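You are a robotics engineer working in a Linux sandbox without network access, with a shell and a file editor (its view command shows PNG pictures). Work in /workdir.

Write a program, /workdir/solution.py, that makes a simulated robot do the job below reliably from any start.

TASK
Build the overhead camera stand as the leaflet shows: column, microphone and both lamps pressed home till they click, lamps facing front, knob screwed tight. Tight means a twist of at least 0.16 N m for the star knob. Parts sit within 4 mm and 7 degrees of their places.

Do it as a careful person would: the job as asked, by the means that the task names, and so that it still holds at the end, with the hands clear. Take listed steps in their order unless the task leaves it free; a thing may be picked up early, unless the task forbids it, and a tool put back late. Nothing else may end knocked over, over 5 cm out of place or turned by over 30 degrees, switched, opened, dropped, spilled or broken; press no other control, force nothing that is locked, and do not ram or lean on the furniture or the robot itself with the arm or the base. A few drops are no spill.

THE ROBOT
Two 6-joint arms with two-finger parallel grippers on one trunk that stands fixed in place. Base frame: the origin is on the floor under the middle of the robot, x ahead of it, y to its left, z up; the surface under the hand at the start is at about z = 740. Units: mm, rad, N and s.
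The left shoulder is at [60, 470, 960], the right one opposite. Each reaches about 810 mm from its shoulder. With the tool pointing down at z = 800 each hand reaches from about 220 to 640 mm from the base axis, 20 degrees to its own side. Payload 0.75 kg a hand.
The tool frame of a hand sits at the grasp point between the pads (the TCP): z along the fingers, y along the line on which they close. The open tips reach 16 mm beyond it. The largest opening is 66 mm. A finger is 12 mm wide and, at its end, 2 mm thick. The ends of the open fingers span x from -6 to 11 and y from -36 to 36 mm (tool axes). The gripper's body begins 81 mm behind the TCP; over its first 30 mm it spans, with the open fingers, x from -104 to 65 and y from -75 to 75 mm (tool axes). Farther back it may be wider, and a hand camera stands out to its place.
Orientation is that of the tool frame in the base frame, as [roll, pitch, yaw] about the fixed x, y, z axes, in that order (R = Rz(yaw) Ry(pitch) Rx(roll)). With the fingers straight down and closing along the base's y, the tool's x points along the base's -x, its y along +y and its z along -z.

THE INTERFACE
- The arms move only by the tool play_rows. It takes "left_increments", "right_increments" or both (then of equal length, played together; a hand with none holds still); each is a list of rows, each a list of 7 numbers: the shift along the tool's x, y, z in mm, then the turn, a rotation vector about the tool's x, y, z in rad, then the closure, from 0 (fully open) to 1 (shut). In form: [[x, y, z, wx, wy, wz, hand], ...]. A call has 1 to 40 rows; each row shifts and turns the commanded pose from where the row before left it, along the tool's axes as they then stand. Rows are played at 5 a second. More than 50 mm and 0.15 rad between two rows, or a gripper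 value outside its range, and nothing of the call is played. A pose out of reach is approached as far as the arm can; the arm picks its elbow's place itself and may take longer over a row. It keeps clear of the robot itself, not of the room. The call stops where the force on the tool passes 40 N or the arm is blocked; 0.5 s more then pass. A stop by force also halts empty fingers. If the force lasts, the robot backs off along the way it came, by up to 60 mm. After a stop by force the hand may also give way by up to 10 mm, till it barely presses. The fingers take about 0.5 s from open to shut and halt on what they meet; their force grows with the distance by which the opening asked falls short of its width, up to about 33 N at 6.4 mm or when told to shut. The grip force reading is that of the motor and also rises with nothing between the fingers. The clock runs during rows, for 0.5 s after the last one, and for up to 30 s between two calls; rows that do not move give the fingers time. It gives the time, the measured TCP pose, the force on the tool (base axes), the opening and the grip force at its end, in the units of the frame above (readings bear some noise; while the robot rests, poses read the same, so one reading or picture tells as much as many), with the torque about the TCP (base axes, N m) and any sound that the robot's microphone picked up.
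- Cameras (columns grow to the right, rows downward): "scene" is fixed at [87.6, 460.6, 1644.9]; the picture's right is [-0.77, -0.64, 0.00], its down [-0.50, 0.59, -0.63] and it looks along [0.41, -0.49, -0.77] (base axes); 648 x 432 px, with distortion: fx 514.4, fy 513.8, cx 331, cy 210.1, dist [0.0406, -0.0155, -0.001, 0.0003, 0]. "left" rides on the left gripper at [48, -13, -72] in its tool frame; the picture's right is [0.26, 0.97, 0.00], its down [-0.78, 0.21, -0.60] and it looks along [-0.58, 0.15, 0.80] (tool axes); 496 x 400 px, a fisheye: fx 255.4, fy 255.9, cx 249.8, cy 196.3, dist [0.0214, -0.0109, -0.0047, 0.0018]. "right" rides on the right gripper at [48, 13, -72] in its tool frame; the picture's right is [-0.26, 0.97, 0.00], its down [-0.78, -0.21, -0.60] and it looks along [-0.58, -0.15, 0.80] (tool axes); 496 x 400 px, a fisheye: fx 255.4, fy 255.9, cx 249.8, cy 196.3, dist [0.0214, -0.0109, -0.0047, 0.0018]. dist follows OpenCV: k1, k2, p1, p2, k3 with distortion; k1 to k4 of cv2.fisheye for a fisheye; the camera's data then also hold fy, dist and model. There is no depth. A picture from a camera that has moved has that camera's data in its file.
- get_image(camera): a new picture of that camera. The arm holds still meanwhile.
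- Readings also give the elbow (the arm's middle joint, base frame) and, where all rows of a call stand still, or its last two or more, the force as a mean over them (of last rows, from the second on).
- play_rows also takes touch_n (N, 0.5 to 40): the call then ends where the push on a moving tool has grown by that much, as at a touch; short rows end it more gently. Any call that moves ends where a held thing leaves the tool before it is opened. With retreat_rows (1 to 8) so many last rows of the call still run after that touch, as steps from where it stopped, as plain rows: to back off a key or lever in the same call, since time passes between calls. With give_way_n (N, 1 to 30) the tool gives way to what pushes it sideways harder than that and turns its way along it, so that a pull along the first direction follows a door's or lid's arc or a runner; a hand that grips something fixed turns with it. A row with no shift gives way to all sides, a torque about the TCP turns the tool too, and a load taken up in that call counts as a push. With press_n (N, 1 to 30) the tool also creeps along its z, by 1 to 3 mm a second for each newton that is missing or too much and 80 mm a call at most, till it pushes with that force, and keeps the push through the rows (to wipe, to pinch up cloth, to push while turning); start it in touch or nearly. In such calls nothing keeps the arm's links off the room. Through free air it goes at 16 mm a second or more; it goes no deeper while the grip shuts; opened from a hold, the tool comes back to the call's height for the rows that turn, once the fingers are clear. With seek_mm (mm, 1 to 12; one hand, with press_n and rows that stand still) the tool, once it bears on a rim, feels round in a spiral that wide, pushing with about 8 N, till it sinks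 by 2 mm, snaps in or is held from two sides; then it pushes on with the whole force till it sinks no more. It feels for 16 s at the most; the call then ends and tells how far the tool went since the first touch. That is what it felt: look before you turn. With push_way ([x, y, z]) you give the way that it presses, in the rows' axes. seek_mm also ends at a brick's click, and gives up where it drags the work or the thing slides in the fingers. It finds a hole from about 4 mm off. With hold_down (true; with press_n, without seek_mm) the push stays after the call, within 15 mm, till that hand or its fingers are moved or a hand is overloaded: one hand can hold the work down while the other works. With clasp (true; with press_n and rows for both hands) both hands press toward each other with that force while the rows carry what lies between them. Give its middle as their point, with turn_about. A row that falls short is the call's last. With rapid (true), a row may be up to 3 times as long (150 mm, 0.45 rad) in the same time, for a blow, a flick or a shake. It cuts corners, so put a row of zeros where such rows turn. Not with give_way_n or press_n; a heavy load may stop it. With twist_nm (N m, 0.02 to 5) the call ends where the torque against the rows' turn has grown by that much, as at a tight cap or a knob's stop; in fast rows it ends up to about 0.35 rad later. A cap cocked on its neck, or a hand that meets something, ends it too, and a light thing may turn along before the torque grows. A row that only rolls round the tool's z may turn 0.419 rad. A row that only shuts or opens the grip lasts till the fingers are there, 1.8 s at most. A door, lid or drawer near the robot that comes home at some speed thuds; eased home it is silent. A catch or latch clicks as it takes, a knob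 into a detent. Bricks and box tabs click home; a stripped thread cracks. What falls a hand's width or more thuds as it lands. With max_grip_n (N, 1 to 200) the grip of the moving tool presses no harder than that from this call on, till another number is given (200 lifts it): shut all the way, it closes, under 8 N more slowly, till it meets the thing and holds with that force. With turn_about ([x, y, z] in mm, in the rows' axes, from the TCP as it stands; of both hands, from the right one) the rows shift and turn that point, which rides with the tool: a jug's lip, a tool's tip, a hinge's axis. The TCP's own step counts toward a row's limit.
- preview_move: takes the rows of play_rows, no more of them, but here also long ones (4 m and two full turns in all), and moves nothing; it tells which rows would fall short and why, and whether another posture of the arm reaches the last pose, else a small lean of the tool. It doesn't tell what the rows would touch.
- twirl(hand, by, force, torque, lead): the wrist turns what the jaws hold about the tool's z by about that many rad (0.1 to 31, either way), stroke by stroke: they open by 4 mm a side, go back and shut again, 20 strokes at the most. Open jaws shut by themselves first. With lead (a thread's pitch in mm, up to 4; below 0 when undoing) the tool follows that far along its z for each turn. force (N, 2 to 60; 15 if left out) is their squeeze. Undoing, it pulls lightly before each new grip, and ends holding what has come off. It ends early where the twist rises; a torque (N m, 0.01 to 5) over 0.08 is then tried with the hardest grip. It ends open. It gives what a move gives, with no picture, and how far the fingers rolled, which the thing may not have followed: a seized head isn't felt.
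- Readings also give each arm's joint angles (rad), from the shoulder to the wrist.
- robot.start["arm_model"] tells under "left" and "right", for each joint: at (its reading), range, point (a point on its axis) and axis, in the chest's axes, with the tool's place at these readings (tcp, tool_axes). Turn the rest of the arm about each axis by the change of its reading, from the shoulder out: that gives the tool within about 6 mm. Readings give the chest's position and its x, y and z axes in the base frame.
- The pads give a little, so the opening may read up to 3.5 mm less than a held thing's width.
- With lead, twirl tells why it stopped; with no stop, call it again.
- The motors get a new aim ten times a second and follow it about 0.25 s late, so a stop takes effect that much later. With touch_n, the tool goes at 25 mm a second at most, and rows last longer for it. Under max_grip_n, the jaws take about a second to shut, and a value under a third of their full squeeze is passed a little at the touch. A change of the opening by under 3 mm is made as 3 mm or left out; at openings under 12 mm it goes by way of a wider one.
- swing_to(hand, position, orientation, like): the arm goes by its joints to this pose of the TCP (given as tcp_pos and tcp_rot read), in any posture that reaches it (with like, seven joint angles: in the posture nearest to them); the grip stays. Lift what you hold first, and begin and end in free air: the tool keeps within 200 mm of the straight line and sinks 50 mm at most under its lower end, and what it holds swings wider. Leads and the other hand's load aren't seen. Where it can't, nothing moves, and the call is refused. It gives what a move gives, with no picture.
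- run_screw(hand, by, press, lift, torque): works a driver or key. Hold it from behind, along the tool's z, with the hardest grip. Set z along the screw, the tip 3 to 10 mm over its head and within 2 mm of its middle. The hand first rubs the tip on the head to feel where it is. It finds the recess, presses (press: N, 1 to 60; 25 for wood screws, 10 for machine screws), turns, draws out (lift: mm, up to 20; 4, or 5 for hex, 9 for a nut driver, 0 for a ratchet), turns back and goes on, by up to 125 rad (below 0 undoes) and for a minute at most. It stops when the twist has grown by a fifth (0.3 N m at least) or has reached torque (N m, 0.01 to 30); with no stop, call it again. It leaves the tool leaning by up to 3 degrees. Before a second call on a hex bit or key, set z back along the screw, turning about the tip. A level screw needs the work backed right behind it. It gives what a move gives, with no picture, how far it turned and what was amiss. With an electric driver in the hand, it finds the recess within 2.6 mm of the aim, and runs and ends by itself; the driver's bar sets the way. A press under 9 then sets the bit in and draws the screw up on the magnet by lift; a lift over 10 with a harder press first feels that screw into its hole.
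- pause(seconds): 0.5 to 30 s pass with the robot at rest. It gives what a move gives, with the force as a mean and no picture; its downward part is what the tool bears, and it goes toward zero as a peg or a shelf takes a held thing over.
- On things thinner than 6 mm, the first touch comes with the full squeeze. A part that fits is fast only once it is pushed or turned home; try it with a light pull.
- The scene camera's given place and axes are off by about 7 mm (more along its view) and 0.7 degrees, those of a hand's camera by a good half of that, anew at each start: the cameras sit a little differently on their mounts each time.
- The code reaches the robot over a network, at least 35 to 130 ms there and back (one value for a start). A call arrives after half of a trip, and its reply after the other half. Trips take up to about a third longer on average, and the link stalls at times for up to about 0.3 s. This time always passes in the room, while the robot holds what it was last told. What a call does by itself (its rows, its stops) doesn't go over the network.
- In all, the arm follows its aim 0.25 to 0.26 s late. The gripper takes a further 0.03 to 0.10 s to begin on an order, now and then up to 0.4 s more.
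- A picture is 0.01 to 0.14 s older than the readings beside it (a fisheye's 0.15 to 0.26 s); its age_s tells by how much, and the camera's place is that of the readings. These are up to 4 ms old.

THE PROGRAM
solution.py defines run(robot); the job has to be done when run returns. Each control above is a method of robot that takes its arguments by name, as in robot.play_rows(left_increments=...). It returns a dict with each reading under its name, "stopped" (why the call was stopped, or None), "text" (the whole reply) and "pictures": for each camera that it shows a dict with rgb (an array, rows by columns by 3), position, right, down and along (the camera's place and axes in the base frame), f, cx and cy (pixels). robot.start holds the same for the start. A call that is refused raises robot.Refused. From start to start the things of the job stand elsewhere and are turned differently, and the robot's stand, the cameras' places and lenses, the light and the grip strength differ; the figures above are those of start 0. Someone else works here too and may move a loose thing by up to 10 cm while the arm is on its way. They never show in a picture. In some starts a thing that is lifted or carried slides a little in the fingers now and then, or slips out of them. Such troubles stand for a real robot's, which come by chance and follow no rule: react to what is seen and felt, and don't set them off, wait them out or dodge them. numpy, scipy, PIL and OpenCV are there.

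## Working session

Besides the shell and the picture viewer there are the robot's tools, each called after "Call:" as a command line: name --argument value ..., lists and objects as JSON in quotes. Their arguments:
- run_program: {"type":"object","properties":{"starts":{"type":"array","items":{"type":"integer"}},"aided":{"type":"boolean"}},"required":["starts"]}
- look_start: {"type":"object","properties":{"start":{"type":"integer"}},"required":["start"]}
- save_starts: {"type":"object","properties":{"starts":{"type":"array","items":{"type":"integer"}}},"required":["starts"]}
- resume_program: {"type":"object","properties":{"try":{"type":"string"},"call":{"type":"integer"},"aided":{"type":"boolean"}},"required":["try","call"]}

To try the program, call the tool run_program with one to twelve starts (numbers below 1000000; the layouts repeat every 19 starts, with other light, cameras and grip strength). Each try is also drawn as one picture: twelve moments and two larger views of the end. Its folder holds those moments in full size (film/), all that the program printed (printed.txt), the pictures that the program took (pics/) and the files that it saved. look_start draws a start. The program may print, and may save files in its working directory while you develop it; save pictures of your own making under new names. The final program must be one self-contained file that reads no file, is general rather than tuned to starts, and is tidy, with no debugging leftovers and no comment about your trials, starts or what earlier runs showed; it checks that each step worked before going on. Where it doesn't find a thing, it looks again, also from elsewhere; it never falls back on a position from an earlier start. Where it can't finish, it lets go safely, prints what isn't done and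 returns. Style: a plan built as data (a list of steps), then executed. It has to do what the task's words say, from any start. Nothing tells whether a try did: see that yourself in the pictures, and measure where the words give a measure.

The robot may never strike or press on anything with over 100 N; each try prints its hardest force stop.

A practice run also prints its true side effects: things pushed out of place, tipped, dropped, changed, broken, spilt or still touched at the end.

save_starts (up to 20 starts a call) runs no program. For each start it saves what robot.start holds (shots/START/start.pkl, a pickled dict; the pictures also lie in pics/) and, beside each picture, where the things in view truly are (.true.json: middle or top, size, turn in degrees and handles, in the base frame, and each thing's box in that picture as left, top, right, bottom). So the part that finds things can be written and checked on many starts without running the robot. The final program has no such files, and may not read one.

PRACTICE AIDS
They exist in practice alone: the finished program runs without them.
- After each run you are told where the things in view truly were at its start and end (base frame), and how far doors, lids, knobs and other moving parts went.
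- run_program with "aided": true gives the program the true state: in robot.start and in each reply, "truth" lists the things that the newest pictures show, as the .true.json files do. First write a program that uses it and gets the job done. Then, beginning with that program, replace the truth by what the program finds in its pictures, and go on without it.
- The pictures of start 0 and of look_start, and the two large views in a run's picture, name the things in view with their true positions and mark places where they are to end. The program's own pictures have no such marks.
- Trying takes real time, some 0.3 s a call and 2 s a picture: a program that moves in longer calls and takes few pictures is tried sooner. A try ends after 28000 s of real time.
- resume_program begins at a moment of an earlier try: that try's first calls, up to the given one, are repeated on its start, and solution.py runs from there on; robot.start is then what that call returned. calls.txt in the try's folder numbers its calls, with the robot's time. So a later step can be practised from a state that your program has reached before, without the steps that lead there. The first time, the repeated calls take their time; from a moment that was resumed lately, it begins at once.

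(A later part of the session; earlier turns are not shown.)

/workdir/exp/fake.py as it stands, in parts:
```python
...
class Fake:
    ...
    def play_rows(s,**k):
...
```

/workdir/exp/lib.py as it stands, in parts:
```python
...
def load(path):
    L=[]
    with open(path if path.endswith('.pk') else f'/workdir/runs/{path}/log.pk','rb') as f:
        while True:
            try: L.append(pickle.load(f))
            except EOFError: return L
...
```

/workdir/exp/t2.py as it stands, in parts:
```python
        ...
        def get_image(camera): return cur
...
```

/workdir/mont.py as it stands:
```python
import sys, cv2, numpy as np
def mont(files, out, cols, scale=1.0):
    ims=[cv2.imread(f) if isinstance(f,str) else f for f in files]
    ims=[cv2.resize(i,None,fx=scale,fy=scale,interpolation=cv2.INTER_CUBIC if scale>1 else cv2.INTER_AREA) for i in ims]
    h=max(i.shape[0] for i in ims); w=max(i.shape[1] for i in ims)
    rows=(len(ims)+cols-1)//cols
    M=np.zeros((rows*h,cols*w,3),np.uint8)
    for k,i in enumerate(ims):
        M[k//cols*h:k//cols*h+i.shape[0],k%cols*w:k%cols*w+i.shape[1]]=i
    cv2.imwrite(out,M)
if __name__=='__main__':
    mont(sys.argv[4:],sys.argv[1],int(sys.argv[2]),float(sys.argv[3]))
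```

```bash
cd /workdir; grep -n -i "heard\|click\|snap\|pop" runs/048_start157/notes.txt | cut -c1-160; grep -n -A16 "do_press microphone" runs/048_start157/notes.txt | cut -c1-170; cat > solution.py <<'EOF'
def run(robot):
    s = robot.start
    print('heard', s.get('heard'), 'F', s['right_wrist_force'], 'tcp', s['right_tcp_pos'], 'w', s['right_grip_width'])
EOF
```

```text
76:[124 237s]    < play_rows heard: snap
126:[205 393s]    < play_rows heard: snap
157:[258 550s]    < play_rows heard: snap
253:[462 966s]    < play_rows heard: snap
250:[453 941s] == do_press microphone cpu 156
251-[456 956s] look l stand 0.78; microphone 0.64*0.97 s1 miss[-0.1  0.2  1.5] t0.3 y0.0 ERR[-0.1  0.2  0.9] tt0/0
252-[461 965s]    do_press short [ -1.5   2.3 -12.4] F [ 1.8 -2.5 12.7]
253-[462 966s]    < play_rows heard: snap
254-[462 966s]    do_press short [  0.5   4.3 -17.6] F [-0.3 -1.2 14.1]
255-[466 972s] look l stand 0.78; boom 0.71*0.94 s1
256-[466 972s]   choose microphone 0.54 at[0.1 0.1 0.2] t0.2 y-0.0
257-[466 972s] == do_fit camera cpu 157
258-[469 985s] look r stand 0.67; camera 0.84*0.92 s2
259-[472 989s] look r stand 0.73; camera 0.81*0.92 s0
260-[474 993s] took camera right cost 1.0 w42 c[ 0.   0.  23.5] open58 lean 0/0 read w41.3 [ 339.8 -328.6  758.4] t0.5 y-90.1
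261-[475 995s]    do_fit short [1.5 1.2 3.3] F [-0.4  0.1 -3.9]
262-[476 995s] look r stand 0.68; camera 0.73*0.89 s1 h[2.8 0.  9.8]
263-[478 1004s] look r stand 0.73; camera 0.75*0.96 s0 miss[-0.7 -2.8 35.3] t0.4 y0.5 ERR[0.7 0.4 0.7] tt0/0 h[2.9 0.1 9.6]; boom 0.63*0.95 s2
264-[480 1008s] look r stand 0.74; camera 0.76*0.94 s1 miss[ 0.8 -0.2 16.8] t0.1 y-0.1 ERR[ 0.2 -0.   1.3] tt1/0 h[3.  0.1 9.5]; boom 0.64*0.99 s1
265-[481 1011s]    work_in short [ 0.3 -0.3  0.8] F [0.4 0.6 0.8] miss [-0.3 -0.4  3.2]
266-[483 1012s] look r stand 0.72; camera 0.74*0.92 s0 miss[-0.2 -1.   3.1] t0.3 y0.0 ERR[0.2 0.1 1.5] tt1/0 h[3.  0.1 9.5]; boom 0.65*0.96 s1
```

Call:
resume_program --try "047_start157" --call 464 --aided true

```text
start 157: the program ran to its end; ended at 1002 s after 0 calls; force stops 0; side effects: cs mic is still touched; picture: runs/049_start157/film.png
truly, at the start (base frame, mm): camera stand base middle [479.0, -48.0, 766.0], turned -92.0 degrees; battery pack middle [513.0, -431.0, 777.0], turned 66.0 degrees; short spacer middle [548.0, 164.0, 769.0], turned -91.0 degrees; lamp bar middle [469.0, 235.0, 779.0], turned -91.0 degrees; long spacer middle [549.0, 234.0, 778.0], turned -91.0 degrees; camera boom middle [421.0, -190.0, 781.0], turned -90.0 degrees; counterweight middle [507.0, -317.0, 770.0], turned -178.0 degrees; small camera middle [340.0, -330.0, 766.0], turned -90.0 degrees; square column middle [550.0, 304.0, 824.0], turned -91.0 degrees; little lamp middle [389.0, 281.0, 776.0], turned -91.0 degrees; little lamp middle [388.0, 191.0, 776.0], turned -91.0 degrees; star knob middle [410.0, -270.0, 771.0], turned -90.0 degrees; microphone middle [435.0, -331.0, 768.0], turned -73.0 degrees; boom parts board middle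 [415.0, -270.0, 753.0], turned -90.0 degrees; column parts board middle [464.0, 235.0, 753.0], turned -91.0 degrees; leaflet middle [735.0, -283.0, 873.0], turned -82.0 degrees
truly, at the end (base frame, mm): camera stand base middle [341.0, -37.0, 766.0], turned -89.0 degrees; battery pack middle [297.0, -85.0, 795.0], turned 91.0 degrees; short spacer middle [361.0, -36.0, 803.0], turned -179.0 degrees; lamp bar middle [361.0, -36.0, 827.0], turned -89.0 degrees; long spacer middle [361.0, -37.0, 860.0], turned -179.0 degrees; camera boom middle [332.0, -37.0, 894.0], turned -89.0 degrees; counterweight middle [420.0, -36.0, 906.0], turned -157.0 degrees; small camera middle [340.0, -330.0, 766.0], turned -90.0 degrees; square column middle [361.0, -36.0, 838.0], turned -179.0 degrees; little lamp middle [360.0, 42.0, 844.0], turned -88.0 degrees; little lamp middle [362.0, -114.0, 844.0], turned -89.0 degrees; star knob middle [361.0, -36.0, 920.0], turned -69.0 degrees; microphone middle [305.0, -37.0, 913.0], turned -156.0 degrees; boom parts board middle [414.0, -270.0, 753.0], turned -90.0 degrees; column parts board middle [464.0, 236.0, 753.0], turned -91.0 degrees; blue drape middle [615.0, 563.0, 758.0], its own corners [[581.0, 576.0, 741.0], [516.0, 503.0, 759.0], [674.0, 551.0, 741.0], [635.0, 647.0, 741.0]], 28% lying open
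heard None F [0.6, -0.2, 4.8] tcp [306.3, -35.8, 951.2] w 5.5
```

```bash
cd /workdir; cat > solution.py <<'EOF'
import numpy as np
from scipy.spatial.transform import Rotation
STEPS = [[12, 7.8, 6.2, 4, 1.4, 0, 0]]
def run(robot):
    s = robot.start
    R = Rotation.from_euler('xyz', s['right_tcp_rot']).as_matrix()
    print('lean', np.degrees(np.arccos(-R[2, 2])))
    for steps in STEPS:
        o = robot.play_rows(right_increments=[[*map(float, R.T @ [0, 0, d]), 0, 0, 0, 1 - 6 / 66] for d in steps])
        print('heard', o.get('heard'), 'F', o['right_wrist_force'], 'tcp', o['right_tcp_pos'],
              [(t['name'], t['centre'][2], t['tilt']) for t in o.get('truth', []) if t['name'] in ('square column', 'camera boom')])
EOF
```

```text
(no output)
```

Call:
resume_program --try "047_start157" --call 464 --aided true

```text
start 157: the program ran to its end; ended at 1004 s after 1 calls; force stops 0; side effects: none; picture: runs/050_start157/film.png
truly, at the start (base frame, mm): camera stand base middle [479.0, -48.0, 766.0], turned -92.0 degrees; battery pack middle [513.0, -431.0, 777.0], turned 66.0 degrees; short spacer middle [548.0, 164.0, 769.0], turned -91.0 degrees; lamp bar middle [469.0, 235.0, 779.0], turned -91.0 degrees; long spacer middle [549.0, 234.0, 778.0], turned -91.0 degrees; camera boom middle [421.0, -190.0, 781.0], turned -90.0 degrees; counterweight middle [507.0, -317.0, 770.0], turned -178.0 degrees; small camera middle [340.0, -330.0, 766.0], turned -90.0 degrees; square column middle [550.0, 304.0, 824.0], turned -91.0 degrees; little lamp middle [389.0, 281.0, 776.0], turned -91.0 degrees; little lamp middle [388.0, 191.0, 776.0], turned -91.0 degrees; star knob middle [410.0, -270.0, 771.0], turned -90.0 degrees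; microphone middle [435.0, -331.0, 768.0], turned -73.0 degrees; boom parts board middle [415.0, -270.0, 753.0], turned -90.0 degrees; column parts board middle [464.0, 235.0, 753.0], turned -91.0 degrees; leaflet middle [735.0, -283.0, 873.0], turned -82.0 degrees
truly, at the end (base frame, mm): camera stand base middle [341.0, -37.0, 766.0], turned -89.0 degrees; battery pack middle [297.0, -85.0, 795.0], turned 91.0 degrees; lamp bar middle [361.0, -36.0, 827.0], turned -89.0 degrees; long spacer middle [361.0, -37.0, 860.0], turned -179.0 degrees; camera boom middle [332.0, -37.0, 895.0], turned -89.0 degrees; counterweight middle [421.0, -36.0, 904.0], turned -157.0 degrees; small camera middle [340.0, -330.0, 766.0], turned -90.0 degrees; little lamp middle [360.0, 42.0, 844.0], turned -88.0 degrees; little lamp middle [362.0, -114.0, 844.0], turned -89.0 degrees; star knob middle [361.0, -36.0, 920.0], turned -69.0 degrees; microphone middle [306.0, -38.0, 915.0], turned -156.0 degrees; boom parts board middle [414.0, -270.0, 753.0], turned -90.0 degrees; column parts board middle [464.0, 236.0, 753.0], turned -91.0 degrees; blue drape middle [615.0, 563.0, 758.0], its own corners [[581.0, 576.0, 741.0], [516.0, 503.0, 759.0], [674.0, 551.0, 741.0], [635.0, 647.0, 741.0]], 28% lying open
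lean 0.8933932421041213
heard None F [-0.7, -0.8, -2.7] tcp [305.9, -37.0, 972.7] [('camera boom', 895.0, 0)]
```

```bash
cd /workdir; cat > solution.py <<'EOF'
def run(robot):
    s = robot.start
    print('heard', s.get('heard'), 'F', s['right_wrist_force'], 'tcp', s['right_tcp_pos'], 'w', s['right_grip_width'])
    for camera in ('scene', 'right'):
        o = robot.get_image(camera=camera)
        print([(t['name'], t['centre'][2], t['tilt']) for t in o.get('truth', [])
               if t['name'] in ('square column', 'camera boom', 'star knob', 'small camera')])
EOF
```

```text
(no output)
```

Call:
resume_program --try "047_start157" --call 465 --aided true

```text
start 157: the program ran to its end; ended at 1004 s after 2 calls; force stops 0; side effects: none; picture: runs/051_start157/film.png
truly, at the start (base frame, mm): camera stand base middle [479.0, -48.0, 766.0], turned -92.0 degrees; battery pack middle [513.0, -431.0, 777.0], turned 66.0 degrees; short spacer middle [548.0, 164.0, 769.0], turned -91.0 degrees; lamp bar middle [469.0, 235.0, 779.0], turned -91.0 degrees; long spacer middle [549.0, 234.0, 778.0], turned -91.0 degrees; camera boom middle [421.0, -190.0, 781.0], turned -90.0 degrees; counterweight middle [507.0, -317.0, 770.0], turned -178.0 degrees; small camera middle [340.0, -330.0, 766.0], turned -90.0 degrees; square column middle [550.0, 304.0, 824.0], turned -91.0 degrees; little lamp middle [389.0, 281.0, 776.0], turned -91.0 degrees; little lamp middle [388.0, 191.0, 776.0], turned -91.0 degrees; star knob middle [410.0, -270.0, 771.0], turned -90.0 degrees; microphone middle [435.0, -331.0, 768.0], turned -73.0 degrees; boom parts board middle [415.0, -270.0, 753.0], turned -90.0 degrees; column parts board middle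 [464.0, 235.0, 753.0], turned -91.0 degrees; leaflet middle [735.0, -283.0, 873.0], turned -82.0 degrees
truly, at the end (base frame, mm): camera stand base middle [341.0, -37.0, 766.0], turned -89.0 degrees; battery pack middle [297.0, -85.0, 795.0], turned 91.0 degrees; lamp bar middle [361.0, -36.0, 827.0], turned -89.0 degrees; long spacer middle [361.0, -37.0, 860.0], turned -179.0 degrees; camera boom middle [332.0, -37.0, 895.0], turned -89.0 degrees; counterweight middle [421.0, -36.0, 904.0], turned -157.0 degrees; small camera middle [340.0, -330.0, 766.0], turned -90.0 degrees; little lamp middle [360.0, 42.0, 844.0], turned -88.0 degrees; little lamp middle [362.0, -114.0, 844.0], turned -89.0 degrees; star knob middle [361.0, -36.0, 920.0], turned -69.0 degrees; microphone middle [306.0, -37.0, 915.0], turned -156.0 degrees; boom parts board middle [414.0, -270.0, 753.0], turned -90.0 degrees; column parts board middle [464.0, 236.0, 753.0], turned -91.0 degrees; blue drape middle [615.0, 563.0, 758.0], its own corners [[581.0, 576.0, 741.0], [516.0, 503.0, 759.0], [674.0, 551.0, 741.0], [635.0, 647.0, 741.0]], 28% lying open
heard None F [-0.2, 0.2, -2.7] tcp [306.3, -36.0, 977.9] w 5.5
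[('camera boom', 895.0, 0), ('small camera', 766.0, 0), ('star knob', 920.0, 0)]
[('camera boom', 895.0, 0), ('small camera', 766.0, 0), ('star knob', 920.0, 0)]
```

Call:
resume_program --try "047_start157" --call 487 --aided true

```text
start 157: the program ran to its end; ended at 1050 s after 2 calls; force stops 0; side effects: cs camera is still touched; picture: runs/052_start157/film.png
truly, at the start (base frame, mm): camera stand base middle [479.0, -48.0, 766.0], turned -92.0 degrees; battery pack middle [513.0, -431.0, 777.0], turned 66.0 degrees; short spacer middle [548.0, 164.0, 769.0], turned -91.0 degrees; lamp bar middle [469.0, 235.0, 779.0], turned -91.0 degrees; long spacer middle [549.0, 234.0, 778.0], turned -91.0 degrees; camera boom middle [421.0, -190.0, 781.0], turned -90.0 degrees; counterweight middle [507.0, -317.0, 770.0], turned -178.0 degrees; small camera middle [340.0, -330.0, 766.0], turned -90.0 degrees; square column middle [550.0, 304.0, 824.0], turned -91.0 degrees; little lamp middle [389.0, 281.0, 776.0], turned -91.0 degrees; little lamp middle [388.0, 191.0, 776.0], turned -91.0 degrees; star knob middle [410.0, -270.0, 771.0], turned -90.0 degrees; microphone middle [435.0, -331.0, 768.0], turned -73.0 degrees; boom parts board middle [415.0, -270.0, 753.0], turned -90.0 degrees; column parts board middle [464.0, 235.0, 753.0], turned -91.0 degrees; leaflet middle [735.0, -283.0, 873.0], turned -82.0 degrees
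truly, at the end (base frame, mm): camera stand base middle [341.0, -37.0, 766.0], turned -89.0 degrees; battery pack middle [297.0, -85.0, 795.0], turned 91.0 degrees; short spacer middle [361.0, -36.0, 803.0], turned -179.0 degrees; lamp bar middle [360.0, -36.0, 827.0], turned -89.0 degrees; long spacer middle [359.0, -37.0, 860.0], turned -179.0 degrees; camera boom middle [328.0, -37.0, 893.0], turned -89.0 degrees; counterweight middle [416.0, -36.0, 909.0], turned -156.0 degrees; small camera middle [246.0, -38.0, 886.0], turned -89.0 degrees; little lamp middle [358.0, 42.0, 844.0], turned -89.0 degrees; little lamp middle [360.0, -114.0, 844.0], turned -89.0 degrees; star knob middle [357.0, -37.0, 921.0], turned -69.0 degrees; microphone middle [301.0, -37.0, 911.0], turned -156.0 degrees; boom parts board middle [414.0, -270.0, 753.0], turned -90.0 degrees; column parts board middle [464.0, 236.0, 753.0], turned -91.0 degrees; blue drape middle [615.0, 563.0, 758.0], its own corners [[581.0, 576.0, 741.0], [516.0, 503.0, 759.0], [674.0, 551.0, 741.0], [635.0, 647.0, 741.0]], 28% lying open
heard None F [0.6, 2.2, 5.3] tcp [245.8, -34.5, 911.1] w 41.3
[('camera boom', 893.0, 5), ('small camera', 886.0, 3), ('star knob', 921.0, 2)]
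[('camera boom', 893.0, 5), ('small camera', 886.0, 3), ('star knob', 921.0, 2)]
```

Call:
resume_program --try "047_start157" --call 490 --aided true

```text
start 157: the program ran to its end; ended at 1053 s after 2 calls; force stops 0; side effects: none; picture: runs/053_start157/film.png
truly, at the start (base frame, mm): camera stand base middle [479.0, -48.0, 766.0], turned -92.0 degrees; battery pack middle [513.0, -431.0, 777.0], turned 66.0 degrees; short spacer middle [548.0, 164.0, 769.0], turned -91.0 degrees; lamp bar middle [469.0, 235.0, 779.0], turned -91.0 degrees; long spacer middle [549.0, 234.0, 778.0], turned -91.0 degrees; camera boom middle [421.0, -190.0, 781.0], turned -90.0 degrees; counterweight middle [507.0, -317.0, 770.0], turned -178.0 degrees; small camera middle [340.0, -330.0, 766.0], turned -90.0 degrees; square column middle [550.0, 304.0, 824.0], turned -91.0 degrees; little lamp middle [389.0, 281.0, 776.0], turned -91.0 degrees; little lamp middle [388.0, 191.0, 776.0], turned -91.0 degrees; star knob middle [410.0, -270.0, 771.0], turned -90.0 degrees; microphone middle [435.0, -331.0, 768.0], turned -73.0 degrees; boom parts board middle [415.0, -270.0, 753.0], turned -90.0 degrees; column parts board middle [464.0, 235.0, 753.0], turned -91.0 degrees; leaflet middle [735.0, -283.0, 873.0], turned -82.0 degrees
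truly, at the end (base frame, mm): camera stand base middle [341.0, -37.0, 766.0], turned -89.0 degrees; battery pack middle [297.0, -85.0, 795.0], turned 91.0 degrees; short spacer middle [361.0, -36.0, 803.0], turned -179.0 degrees; lamp bar middle [361.0, -36.0, 827.0], turned -89.0 degrees; long spacer middle [361.0, -37.0, 860.0], turned -179.0 degrees; camera boom middle [332.0, -37.0, 895.0], turned -89.0 degrees; counterweight middle [420.0, -36.0, 904.0], turned -157.0 degrees; small camera middle [249.0, -38.0, 893.0], turned -89.0 degrees; little lamp middle [359.0, 42.0, 844.0], turned -88.0 degrees; little lamp middle [362.0, -114.0, 844.0], turned -89.0 degrees; star knob middle [361.0, -37.0, 921.0], turned -69.0 degrees; microphone middle [305.0, -38.0, 914.0], turned -156.0 degrees; boom parts board middle [414.0, -270.0, 753.0], turned -90.0 degrees; column parts board middle [464.0, 236.0, 753.0], turned -91.0 degrees; blue drape middle [615.0, 563.0, 758.0], its own corners [[581.0, 576.0, 741.0], [516.0, 503.0, 759.0], [674.0, 551.0, 741.0], [635.0, 647.0, 741.0]], 28% lying open
heard None F [-0.7, -1.5, -1.5] tcp [245.8, -35.5, 911.6] w 52.3
[('camera boom', 895.0, 0), ('small camera', 893.0, 0), ('star knob', 921.0, 0)]
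[('camera boom', 895.0, 0), ('small camera', 893.0, 0), ('star knob', 921.0, 0)]
```

```bash
cd /workdir; for d in runs/029_* runs/030_*; do echo "-- $d"; awk '/do_fit camera/{p=1} /== park/{p=0} p' $d/notes.txt | grep -v "took\|do_fit short" | grep "miss\|short\|choose" | sed -e 's/look . stand [0-9.]*; //' -e 's/; boom.*//' -e 's/ h\[.*//' | tail -n +3 | cut -c1-125; done | head -120
```

```text
-- runs/029_start67
[465 952s]    work_in short [ 0.4 -0.5  0.9] F [0.8 2.  0.9] miss [-0.4 -0.4  3.1]
[467 953s] camera 0.74*0.92 s1 miss[ 0.1 -0.2  3. ] t0.2 y0.2 ERR[ 0.6 -1.   1.4] tt1/0
[472 960s]   choose camera 0.69 at[ 0.3 -0.3  1.4] t0.4 y0.2
-- runs/029_start68
[463 965s]    work_in short [-0.4  0.6  0.2] F [0.8 0.9 1. ] miss [0.5 0.5 3.8]
[465 966s] camera 0.81*0.90 s0 miss[0.5 0.3 3.4] t0.1 y-0.1 ERR[ 0.3 -0.3  1.1] tt0/0
[470 972s]   choose camera 0.76 at[0.6 0.2 1.4] t0.2 y-0.1
-- runs/029_start69
[496 985s]    work_in short [0.  0.7 0.4] F [-0.1  1.7  0.9] miss [ 0.7 -0.   3.6]
[498 986s] camera 0.84*0.95 s0 miss[1.  0.1 2.6] t0.2 y0.0 ERR[-0.2 -0.8  0.7] tt0/0
[503 992s]   choose camera 0.77 at[ 0.8 -0.2  1. ] t0.4 y-0.0
-- runs/029_start70
[447 898s]    work_in short [-0.3 -1.1 -4. ] F [-1.3  0.5  9.6] miss [-1.1  0.3  8. ]
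[448 902s]    stir short [0.2 1.3 8. ] F [ 0.1 -0.1  1.7] miss [ 0.8 -0.  -0. ]
[450 903s] camera 0.76*0.93 s0 miss[ 0.7 -0.   1.1] t1.3 y-0.7 ERR[-0.5  0.1  0.2] tt1/1
[455 910s]   choose camera 0.7 at[0.7 0.1 1.4] t0.3 y0.0
-- runs/029_start71
[500 1025s] camera 0.83*0.96 s0 miss[ 1.   2.7 17.5] t0.2 y0.1 ERR[ 0.9 -0.1  1. ] tt0/0
[502 1027s] camera 0.82*0.96 s0 miss[-0.1  0.8 18.1] t0.1 y0.1 ERR[ 0.8 -0.   1.6] tt0/0
[503 1030s]    work_in short [ 1.2 -0.3  0.4] F [1.4 1.4 1.1] miss [-0.2 -1.1  3.6]
[505 1031s] camera 0.80*0.92 s0 miss[ 0.1 -1.1  3.6] t0.3 y-0.0 ERR[2.  0.  1.8] tt0/0
[510 1038s]   choose camera 0.76 at[-0.4 -1.1  1. ] t0.3 y-0.1
-- runs/029_start72
[481 1012s]    work_in short [ 0.3 -0.5  0.5] F [0.9 0.8 0.6] miss [-0.5 -0.4  3.5]
[483 1014s] camera 0.69*0.92 s0 miss[ 0.3 -0.8  2.8] t0.2 y0.3 ERR[0.4 0.4 0.6] tt0/0
[488 1021s]   choose camera 0.62 at[-0.  -0.8  0.9] t0.4 y-0.0
-- runs/029_start73
[469 1007s]    work_in short [ 0.3 -0.   0.8] F [0.7 0.5 0.8] miss [ 0.1 -0.2  3.2]
[471 1008s] camera 0.74*0.91 s0 miss[ 0.1 -0.1  3.2] t0.2 y0.1 ERR[ 0.3 -0.9  1.3] tt1/0
[476 1015s]   choose camera 0.63 at[-0.3 -0.   1.3] t0.2 y0.1
-- runs/029_start74
[465 915s]    work_in short [-0.4 -0.7 -1. ] F [0.3 1.4 0.9] miss [-0.7  0.5  5. ]
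[467 916s] camera 0.81*0.92 s0 miss[-0.6  0.5  5.1] t0.1 y-0.1 ERR[-0.2  0.3  1.2] tt0/0
[472 922s]   choose camera 0.69 at[-0.5  0.4  1.5] t0.1 y-0.0
-- runs/029_start75
[484 1012s]    work_in short [0.2 0.7 1.6] F [0.1 0.8 0.4] miss [ 0.8 -0.   2.4]
[486 1012s] camera 0.78*0.92 s0 miss[0.9 0.2 2.5] t0.3 y0.0 ERR[ 1.2 -0.3  1.9] tt0/0
[491 1019s]   choose camera 0.7 at[0.8 0.1 1. ] t0.2 y0.2
-- runs/029_start76
[475 962s]    work_in short [ 0.7 -0.2  0.3] F [0.5 0.4 0.6] miss [-0.1 -0.7  3.7]
[477 964s] camera 0.78*0.89 s0 miss[ 0.1 -0.5  3.3] t0.2 y0.2 ERR[ 0.4 -0.4  1.6] tt0/0
[482 970s]   choose camera 0.66 at[-0.1 -0.4  1. ] t0.4 y0.2
-- runs/029_start77
[482 971s]    work_in short [ 0.1 -0.6  0.8] F [0.7 1.  0.9] miss [-0.5 -0.   3.2]
[484 972s] camera 0.79*0.93 s0 miss[-0.4  0.3  2.6] t0.3 y0.4 ERR[ 0.3 -0.6  0.9] tt0/0
[489 978s]   choose camera 0.67 at[-0.3 -0.   1.1] t0.2 y0.4
-- runs/029_start78
[489 1016s]    work_in short [0.8 0.6 1. ] F [0.6 1.  0.9] miss [ 0.7 -0.7  3.1]
[491 1017s] camera 0.79*0.94 s0 miss[ 0.9 -0.4  3.4] t0.5 y0.1 ERR[ 0.4 -0.3  1. ] tt0/0
[496 1023s]   choose camera 0.72 at[ 0.5 -0.4  0.6] t0.4 y0.1
-- runs/030_start79
[440 902s]    work_in short [0.7 0.2 1.2] F [0.7 1.9 0.6] miss [ 0.2 -0.7  2.8]
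[442 903s] camera 0.82*0.93 s0 miss[-0.1 -0.7  2.4] t0.3 y-0.0 ERR[ 1.1 -0.5  0.7] tt0/0
[447 910s]   choose camera 0.73 at[ 0.  -1.   1.3] t0.4 y0.0
-- runs/030_start80
[531 1130s]    work_in short [0.5 0.8 0.6] F [0.4 0.6 0.8] miss [ 0.7 -0.6  3.4]
[533 1131s] camera 0.81*0.94 s0 miss[ 0.9 -0.3  3. ] t0.2 y0.0 ERR[ 0.7 -0.   1.9] tt1/1
[538 1137s]   choose camera 0.78 at[ 0.7 -0.7  0.2] t0.4 y-0.2
-- runs/030_start81
[489 1052s]    work_in short [-0.3  0.3  0.1] F [0.3 0.2 0.8] miss [0.1 0.3 3.9]
[491 1053s] camera 0.80*0.95 s0 miss[0.8 0.5 3.6] t0.3 y0.1 ERR[-0.1 -0.3  0.7] tt1/0
[496 1059s]   choose camera 0.69 at[0.8 0.3 1.1] t0.0 y0.0
-- runs/030_start82
[467 993s]    work_in short [0.6 1.  0.9] F [0.3 0.6 0.8] miss [ 1.1 -0.6  3.1]
[469 994s] camera 0.78*0.93 s0 miss[ 0.7 -0.   2.9] t0.2 y-0.1 ERR[-1.2 -0.9  0.7] tt1/0
[474 1001s]   choose camera 0.68 at[ 0.2 -0.3  1.1] t0.3 y-0.4
-- runs/030_start83
[453 921s]    work_in short [-0.3  0.2 -0.3] F [-0.   0.5  0.6] miss [0.1 0.2 4.2]
[455 922s] camera 0.82*0.93 s0 miss[-0.1  0.5  3.9] t0.1 y0.1 ERR[0.2 0.  1.7] tt0/0
[460 929s]   choose camera 0.73 at[-0.1  0.2  0.4] t0.3 y-0.2
-- runs/030_start84
[450 897s]    work_in short [-0.2 -0.5 -2.8] F [0.6 1.  1.4] miss [-0.5  0.2  6.8]
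[451 901s]    stir short [1.1 1.4 7.9] F [-1.6 -4.4  0.3] miss [ 1.5 -0.7 -1.1]
[453 902s] camera 0.81*0.91 s0 miss[ 0.6 -0.3  2.2] t1.9 y-1.3 ERR[0.2 0.2 1.4] tt1/1
[458 909s]   choose camera 0.75 at[ 0.8 -0.1  1.8] t0.6 y-0.7
-- runs/030_start85
[468 979s]    work_in short [-0.9 -0.  -0.9] F [0.7 0.9 0.4] miss [-0.2  0.8  4.9]
[470 980s] camera 0.78*0.88 s0 miss[-0.3  0.5  4.9] t0.3 y-0.1 ERR[-0.6  0.5  0.7] tt0/0
[475 987s]   choose camera 0.76 at[-0.3  0.3  1. ] t0.1 y-0.1
-- runs/030_start86
[459 957s]    work_in short [ 0.3  0.4 -1.1] F [0.8 1.6 0.9] miss [ 0.5 -0.4  5.1]
[460 958s]    sink short [ 0.1  0.3 -0.7] F [2.3 5.5 3.8] miss [ 0.7 -0.5 -1.3]
[462 959s] camera 0.72*0.91 s0 miss[0.4 0.1 2.2] t1.6 y-0.3 ERR[ 0.3 -0.5  1. ] tt1/2
[467 967s]   choose camera 0.66 at[-1.3  0.2  1.2] t1.2 y-0.6
-- runs/030_start87
[481 1025s]    work_in short [ 0.7  0.1 -1.8] F [0.2 1.7 1. ] miss [ 0.1 -0.7  5.8]
[483 1026s] camera 0.78*0.92 s0 miss[ 0.  -1.   5.7] t0.1 y-0.0 ERR[ 0.1 -0.8  0.8] tt0/0
[488 1032s]   choose camera 0.75 at[ 0.3 -1.1  1.4] t0.2 y-0.0
-- runs/030_start88
[458 898s]    work_in short [0.6 0.7 0.6] F [0.5 1.9 0.7] miss [ 0.7 -0.6  3.4]
[460 900s] camera 0.82*0.92 s0 miss[ 0.8 -1.   2.8] t0.5 y0.0 ERR[-0.2  0.1  0.8] tt1/0
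[465 906s]   choose camera 0.76 at[ 0.7 -1.1  0.8] t0.5 y0.3
-- runs/030_start89
[453 894s]    work_in short [1.  1.4 1.1] F [-0.1  1.1  0.5] miss [ 1.6 -1.   2.9]
[455 895s] camera 0.72*0.92 s0 miss[ 1.2 -0.9  3.1] t0.7 y-0.9 ERR[-0.8 -0.8 -0.1] tt0/0
[460 902s]   choose camera 0.66 at[ 1.1 -0.9  1.6] t0.3 y-0.7
-- runs/030_start90
[532 1112s]    work_in short [0.4 1.1 0. ] F [1.1 1.1 1.1] miss [ 1.2 -0.4  4. ]
[534 1113s] camera 0.81*0.93 s0 miss[ 0.8 -0.6  3.4] t0.3 y0.1 ERR[0.5 0.5 0.9] tt1/0
[539 1119s]   choose camera 0.72 at[ 0.6 -0.8  1. ] t0.3 y-0.0
```

```bash
cd /workdir; cd runs/047_start157; python3 - <<'EOF'
import json,glob
for f in sorted(glob.glob('pics/5[0-4]*_right.json'))[:14]:
    d=json.load(open(f)); print(f, {k:d[k] for k in d if k in('position','clock','age_s','taken')})
EOF
sed -n '476,495p' calls.txt | tr '\n' ';'; cd /workdir; python3 mont.py tmp/m.png 2 1.0 runs/047_start157/pics/{521,524,528,530}_right.png; grep -n -B1 -A22 "def rate_release" src/g_plan.py
```

```text
pics/500_right.json {'position': [215.2, -23.4, 954.0], 'age_s': 0.201}
pics/503_right.json {'position': [216.7, -25.2, 942.1], 'age_s': 0.214}
pics/508_right.json {'position': [191.5, -26.1, 962.0], 'age_s': 0.227}
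pics/510_right.json {'position': [271.5, -66.8, 1059.1], 'age_s': 0.216}
pics/518_right.json {'position': [266.4, -66.6, 1053.5], 'age_s': 0.22}
pics/521_right.json {'position': [331.5, -376.6, 908.7], 'age_s': 0.219}
pics/524_right.json {'position': [330.8, -376.6, 885.6], 'age_s': 0.205}
pics/528_right.json {'position': [328.8, -375.7, 893.0], 'age_s': 0.232}
pics/530_right.json {'position': [238.9, -83.2, 1021.3], 'age_s': 0.224}
pics/532_right.json {'position': [242.3, -84.2, 1008.8], 'age_s': 0.214}
pics/536_right.json {'position': [242.8, -84.1, 992.4], 'age_s': 0.222}
pics/540_right.json {'position': [233.8, -82.4, 986.1], 'age_s': 0.224}
pics/545_right.json {'position': [231.7, -81.8, 1019.0], 'age_s': 0.231}
pics/547_right.json {'position': [328.9, -74.3, 1035.6], 'age_s': 0.204}
476 1023.6 s get_image;477 1033.5 s play_rows;478 1033.6 s get_image;479 1035.8 s play_rows;480 1035.8 s get_image;481 1038.4 s play_rows;482 1039.8 s play_rows;483 1040.8 s play_rows;484 1040.9 s get_image;485 1043.7 s play_rows;486 1048.5 s play_rows;487 1049.5 s play_rows;488 1049.6 s get_image;489 1051.8 s play_rows;490 1053.2 s play_rows;491 1055.5 s play_rows;492 1056.9 s play_rows;493 1057.0 s get_image;494 1062.3 s play_rows;495 1062.4 s get_image;190-
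191:    def rate_release(self, arm, T, width, falls, others):
192-        """What it costs to let a part go at a tool pose, or from one of some heights above it, and that height."""
193-        best = np.inf, 0.0
194-        for fall in falls:
195-            room = self.room(arm, width + 9, [backed(raised(T, fall), d) for d in (0, 15, 30)], others)
196-            best = min(best, (crowding(room) + fall / 25, fall))
197-            if room > 9:
198-                break
199-        return best
200-
201-    def rate_pick(self, arm, part, lying, way, others):
202-        """What it costs to take a part in some way, and how far to open the fingers for it."""
203-        shut = carry(way.tool, hand_points(round(way.width + 2), arm.outward))
204-        if part.shape.distance(shut).min() < 0.2:
205-            return np.inf, None
206-        T = lying @ way.tool
207-        poses = [backed(T, d) for d in (0, 15, 30, STAND_OFF)]
208-        return min((crowding(self.room(arm, opening, poses, others)) + extra, opening)
209-                   for opening, extra in ((min(way.width + 16, WIDEST), 0.0), (way.width + 9, 0.4)))
210-
211-    def spots(self, part):
212-        """Free places on the table where a part can be put down: some between the arms, some near the part."""
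213-        left, right = [t.T[:2, 3] for t in self.things if t.kind == 'board']
```

View /workdir/tmp/m.png

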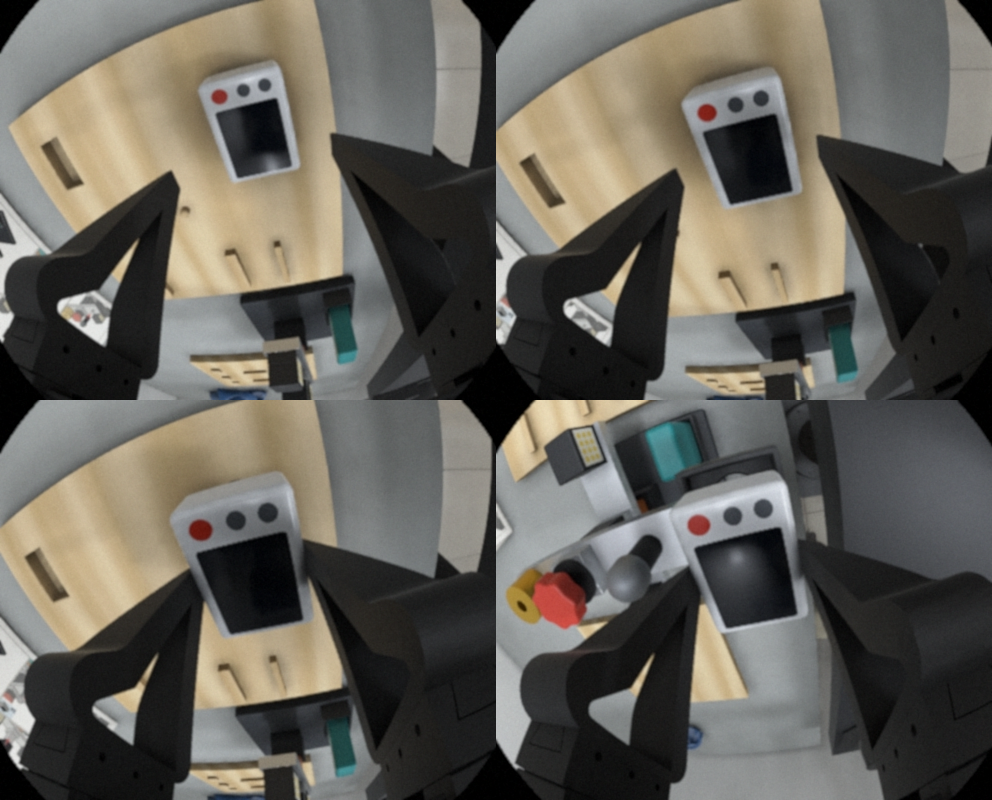

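```bash
cd /workdir; python3 mont.py tmp/m.png 2 1.0 runs/047_start157/pics/{532,536,540,545}_right.png
```

```text
(no output)
```

View /workdir/tmp/m.png

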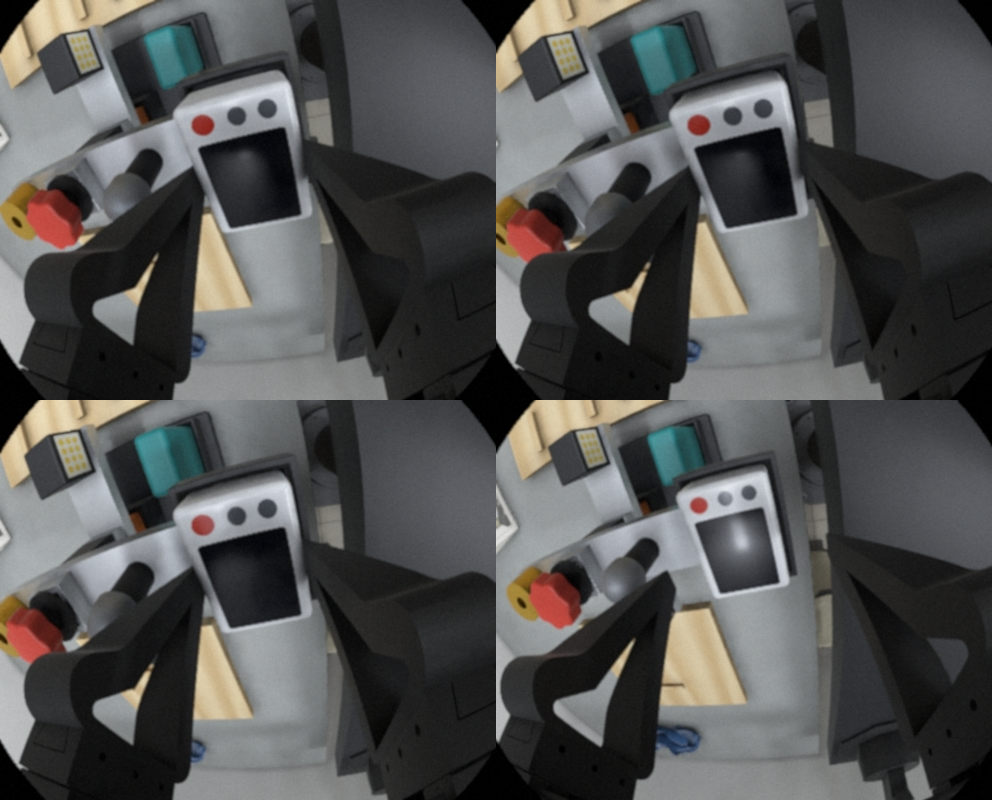

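```bash
cd /workdir; cat > solution.py <<'EOF'
import numpy as np
from scipy.spatial.transform import Rotation
def run(robot):
    s = robot.start
    R = Rotation.from_euler('xyz', s['right_tcp_rot']).as_matrix()
    def go(steps, c):
        o = robot.play_rows(right_increments=[[*map(float, R.T @ [0, 0, d]), 0, 0, 0, c] for d in steps])
        t = robot.get_image(camera='scene').get('truth', [])
        print('heard', o.get('heard'), 'F', o['right_wrist_force'], 'tcp', o['right_tcp_pos'],
              [(x['name'], x['centre'][2], x['tilt']) for x in t if x['name'] in ('square column', 'camera boom', 'star knob', 'small camera')])
    go([2] * 4 + [0], 1.0)
    go([2] * 3 + [0], 1.0)
    go([0] * 3, 1 - 52 / 66)
    go([8] * 5 + [0], 1 - 52 / 66)
EOF
```

```text
(no output)
```

Call:
resume_program --try "047_start157" --call 488 --aided true

```text
start 157: the program ran to its end; ended at 1056 s after 8 calls; force stops 0; side effects: none; picture: runs/054_start157/film.png
truly, at the start (base frame, mm): camera stand base middle [479.0, -48.0, 766.0], turned -92.0 degrees; battery pack middle [513.0, -431.0, 777.0], turned 66.0 degrees; short spacer middle [548.0, 164.0, 769.0], turned -91.0 degrees; lamp bar middle [469.0, 235.0, 779.0], turned -91.0 degrees; long spacer middle [549.0, 234.0, 778.0], turned -91.0 degrees; camera boom middle [421.0, -190.0, 781.0], turned -90.0 degrees; counterweight middle [507.0, -317.0, 770.0], turned -178.0 degrees; small camera middle [340.0, -330.0, 766.0], turned -90.0 degrees; square column middle [550.0, 304.0, 824.0], turned -91.0 degrees; little lamp middle [389.0, 281.0, 776.0], turned -91.0 degrees; little lamp middle [388.0, 191.0, 776.0], turned -91.0 degrees; star knob middle [410.0, -270.0, 771.0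], turned -90.0 degrees; microphone middle [435.0, -331.0, 768.0], turned -73.0 degrees; boom parts board middle [415.0, -270.0, 753.0], turned -90.0 degrees; column parts board middle [464.0, 235.0, 753.0], turned -91.0 degrees; leaflet middle [735.0, -283.0, 873.0], turned -82.0 degrees
truly, at the end (base frame, mm): camera stand base middle [341.0, -37.0, 766.0], turned -89.0 degrees; battery pack middle [297.0, -85.0, 795.0], turned 91.0 degrees; short spacer middle [361.0, -36.0, 803.0], turned -179.0 degrees; lamp bar middle [361.0, -36.0, 827.0], turned -89.0 degrees; long spacer middle [361.0, -37.0, 860.0], turned -179.0 degrees; camera boom middle [332.0, -38.0, 895.0], turned -88.0 degrees; counterweight middle [420.0, -35.0, 904.0], turned -156.0 degrees; small camera middle [248.0, -41.0, 893.0], turned -88.0 degrees; little lamp middle [359.0, 42.0, 844.0], turned -88.0 degrees; little lamp middle [362.0, -114.0, 844.0], turned -88.0 degrees; star knob middle [361.0, -37.0, 921.0], turned -69.0 degrees; microphone middle [306.0, -39.0, 914.0], turned -155.0 degrees; boom parts board middle [414.0, -270.0, 753.0], turned -90.0 degrees; blue drape middle [615.0, 563.0, 758.0], its own corners [[581.0, 576.0, 741.0], [516.0, 503.0, 759.0], [674.0, 551.0, 741.0], [635.0, 647.0, 741.0]], 28% lying open; column parts board middle [464.0, 236.0, 753.0], turned -91.0 degrees
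heard None F [-1.0, 0.4, -1.9] tcp [245.2, -35.7, 913.2] [('camera boom', 894.0, 3), ('small camera', 888.0, 3), ('star knob', 921.0, 1)]
heard None F [-0.1, -0.4, -3.3] tcp [244.9, -36.9, 914.9] [('camera boom', 894.0, 2), ('small camera', 890.0, 3), ('star knob', 921.0, 1)]
heard None F [0.1, -1.8, -1.8] tcp [244.8, -36.6, 917.8] [('camera boom', 895.0, 0), ('small camera', 893.0, 0), ('star knob', 921.0, 0)]
heard None F [0.8, 0.5, -2.0] tcp [244.8, -36.7, 952.9] [('camera boom', 895.0, 0), ('small camera', 893.0, 0), ('star knob', 921.0, 0)]
```

```bash
cd /workdir; cat > solution.py <<'EOF'
def run(robot):
    s = robot.start
    print('heard', s.get('heard'), 'F', s['right_wrist_force'], 'tcp', s['right_tcp_pos'], 'w', s['right_grip_width'])
    o = robot.get_image(camera='scene')
    print([(t['name'], t['centre'][2], t['tilt']) for t in o.get('truth', [])
           if t['name'] in ('square column', 'camera boom', 'star knob', 'small camera')])
EOF
```

```text
(no output)
```

Call:
resume_program --try "047_start157" --call 485 --aided true

```text
start 157: the program ran to its end; ended at 1044 s after 1 calls; force stops 0; side effects: cs camera is still touched; picture: runs/055_start157/film.png
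truly, at the start (base frame, mm): camera stand base middle [479.0, -48.0, 766.0], turned -92.0 degrees; battery pack middle [513.0, -431.0, 777.0], turned 66.0 degrees; short spacer middle [548.0, 164.0, 769.0], turned -91.0 degrees; lamp bar middle [469.0, 235.0, 779.0], turned -91.0 degrees; long spacer middle [549.0, 234.0, 778.0], turned -91.0 degrees; camera boom middle [421.0, -190.0, 781.0], turned -90.0 degrees; counterweight middle [507.0, -317.0, 770.0], turned -178.0 degrees; small camera middle [340.0, -330.0, 766.0], turned -90.0 degrees; square column middle [550.0, 304.0, 824.0], turned -91.0 degrees; little lamp middle [389.0, 281.0, 776.0], turned -91.0 degrees; little lamp middle [388.0, 191.0, 776.0], turned -91.0 degrees; star knob middle [410.0, -270.0, 771.0], turned -90.0 degrees; microphone middle [435.0, -331.0, 768.0], turned -73.0 degrees; boom parts board middle [415.0, -270.0, 753.0], turned -90.0 degrees; column parts board middle [464.0, 235.0, 753.0], turned -91.0 degrees; leaflet middle [735.0, -283.0, 873.0], turned -82.0 degrees
truly, at the end (base frame, mm): camera stand base middle [341.0, -37.0, 766.0], turned -89.0 degrees; battery pack middle [297.0, -85.0, 795.0], turned 91.0 degrees; short spacer middle [361.0, -36.0, 803.0], turned -179.0 degrees; lamp bar middle [361.0, -36.0, 827.0], turned -89.0 degrees; long spacer middle [360.0, -36.0, 860.0], turned -179.0 degrees; camera boom middle [330.0, -36.0, 894.0], turned -89.0 degrees; counterweight middle [418.0, -35.0, 908.0], turned -157.0 degrees; small camera middle [248.0, -37.0, 888.0], turned -89.0 degrees; square column middle [360.0, -36.0, 840.0], turned -179.0 degrees; little lamp middle [359.0, 42.0, 844.0], turned -88.0 degrees; little lamp middle [361.0, -114.0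, 845.0], turned -89.0 degrees; star knob middle [359.0, -36.0, 922.0], turned -69.0 degrees; microphone middle [303.0, -36.0, 912.0], turned -156.0 degrees; boom parts board middle [414.0, -270.0, 753.0], turned -90.0 degrees; column parts board middle [464.0, 236.0, 753.0], turned -91.0 degrees; blue drape middle [615.0, 563.0, 758.0], its own corners [[581.0, 576.0, 741.0], [516.0, 503.0, 759.0], [674.0, 551.0, 741.0], [635.0, 647.0, 741.0]], 28% lying open
heard pop F [-0.1, 1.6, 3.9] tcp [247.5, -33.5, 910.5] w 41.3
[('camera boom', 894.0, 3), ('small camera', 888.0, 3), ('star knob', 922.0, 1)]
```

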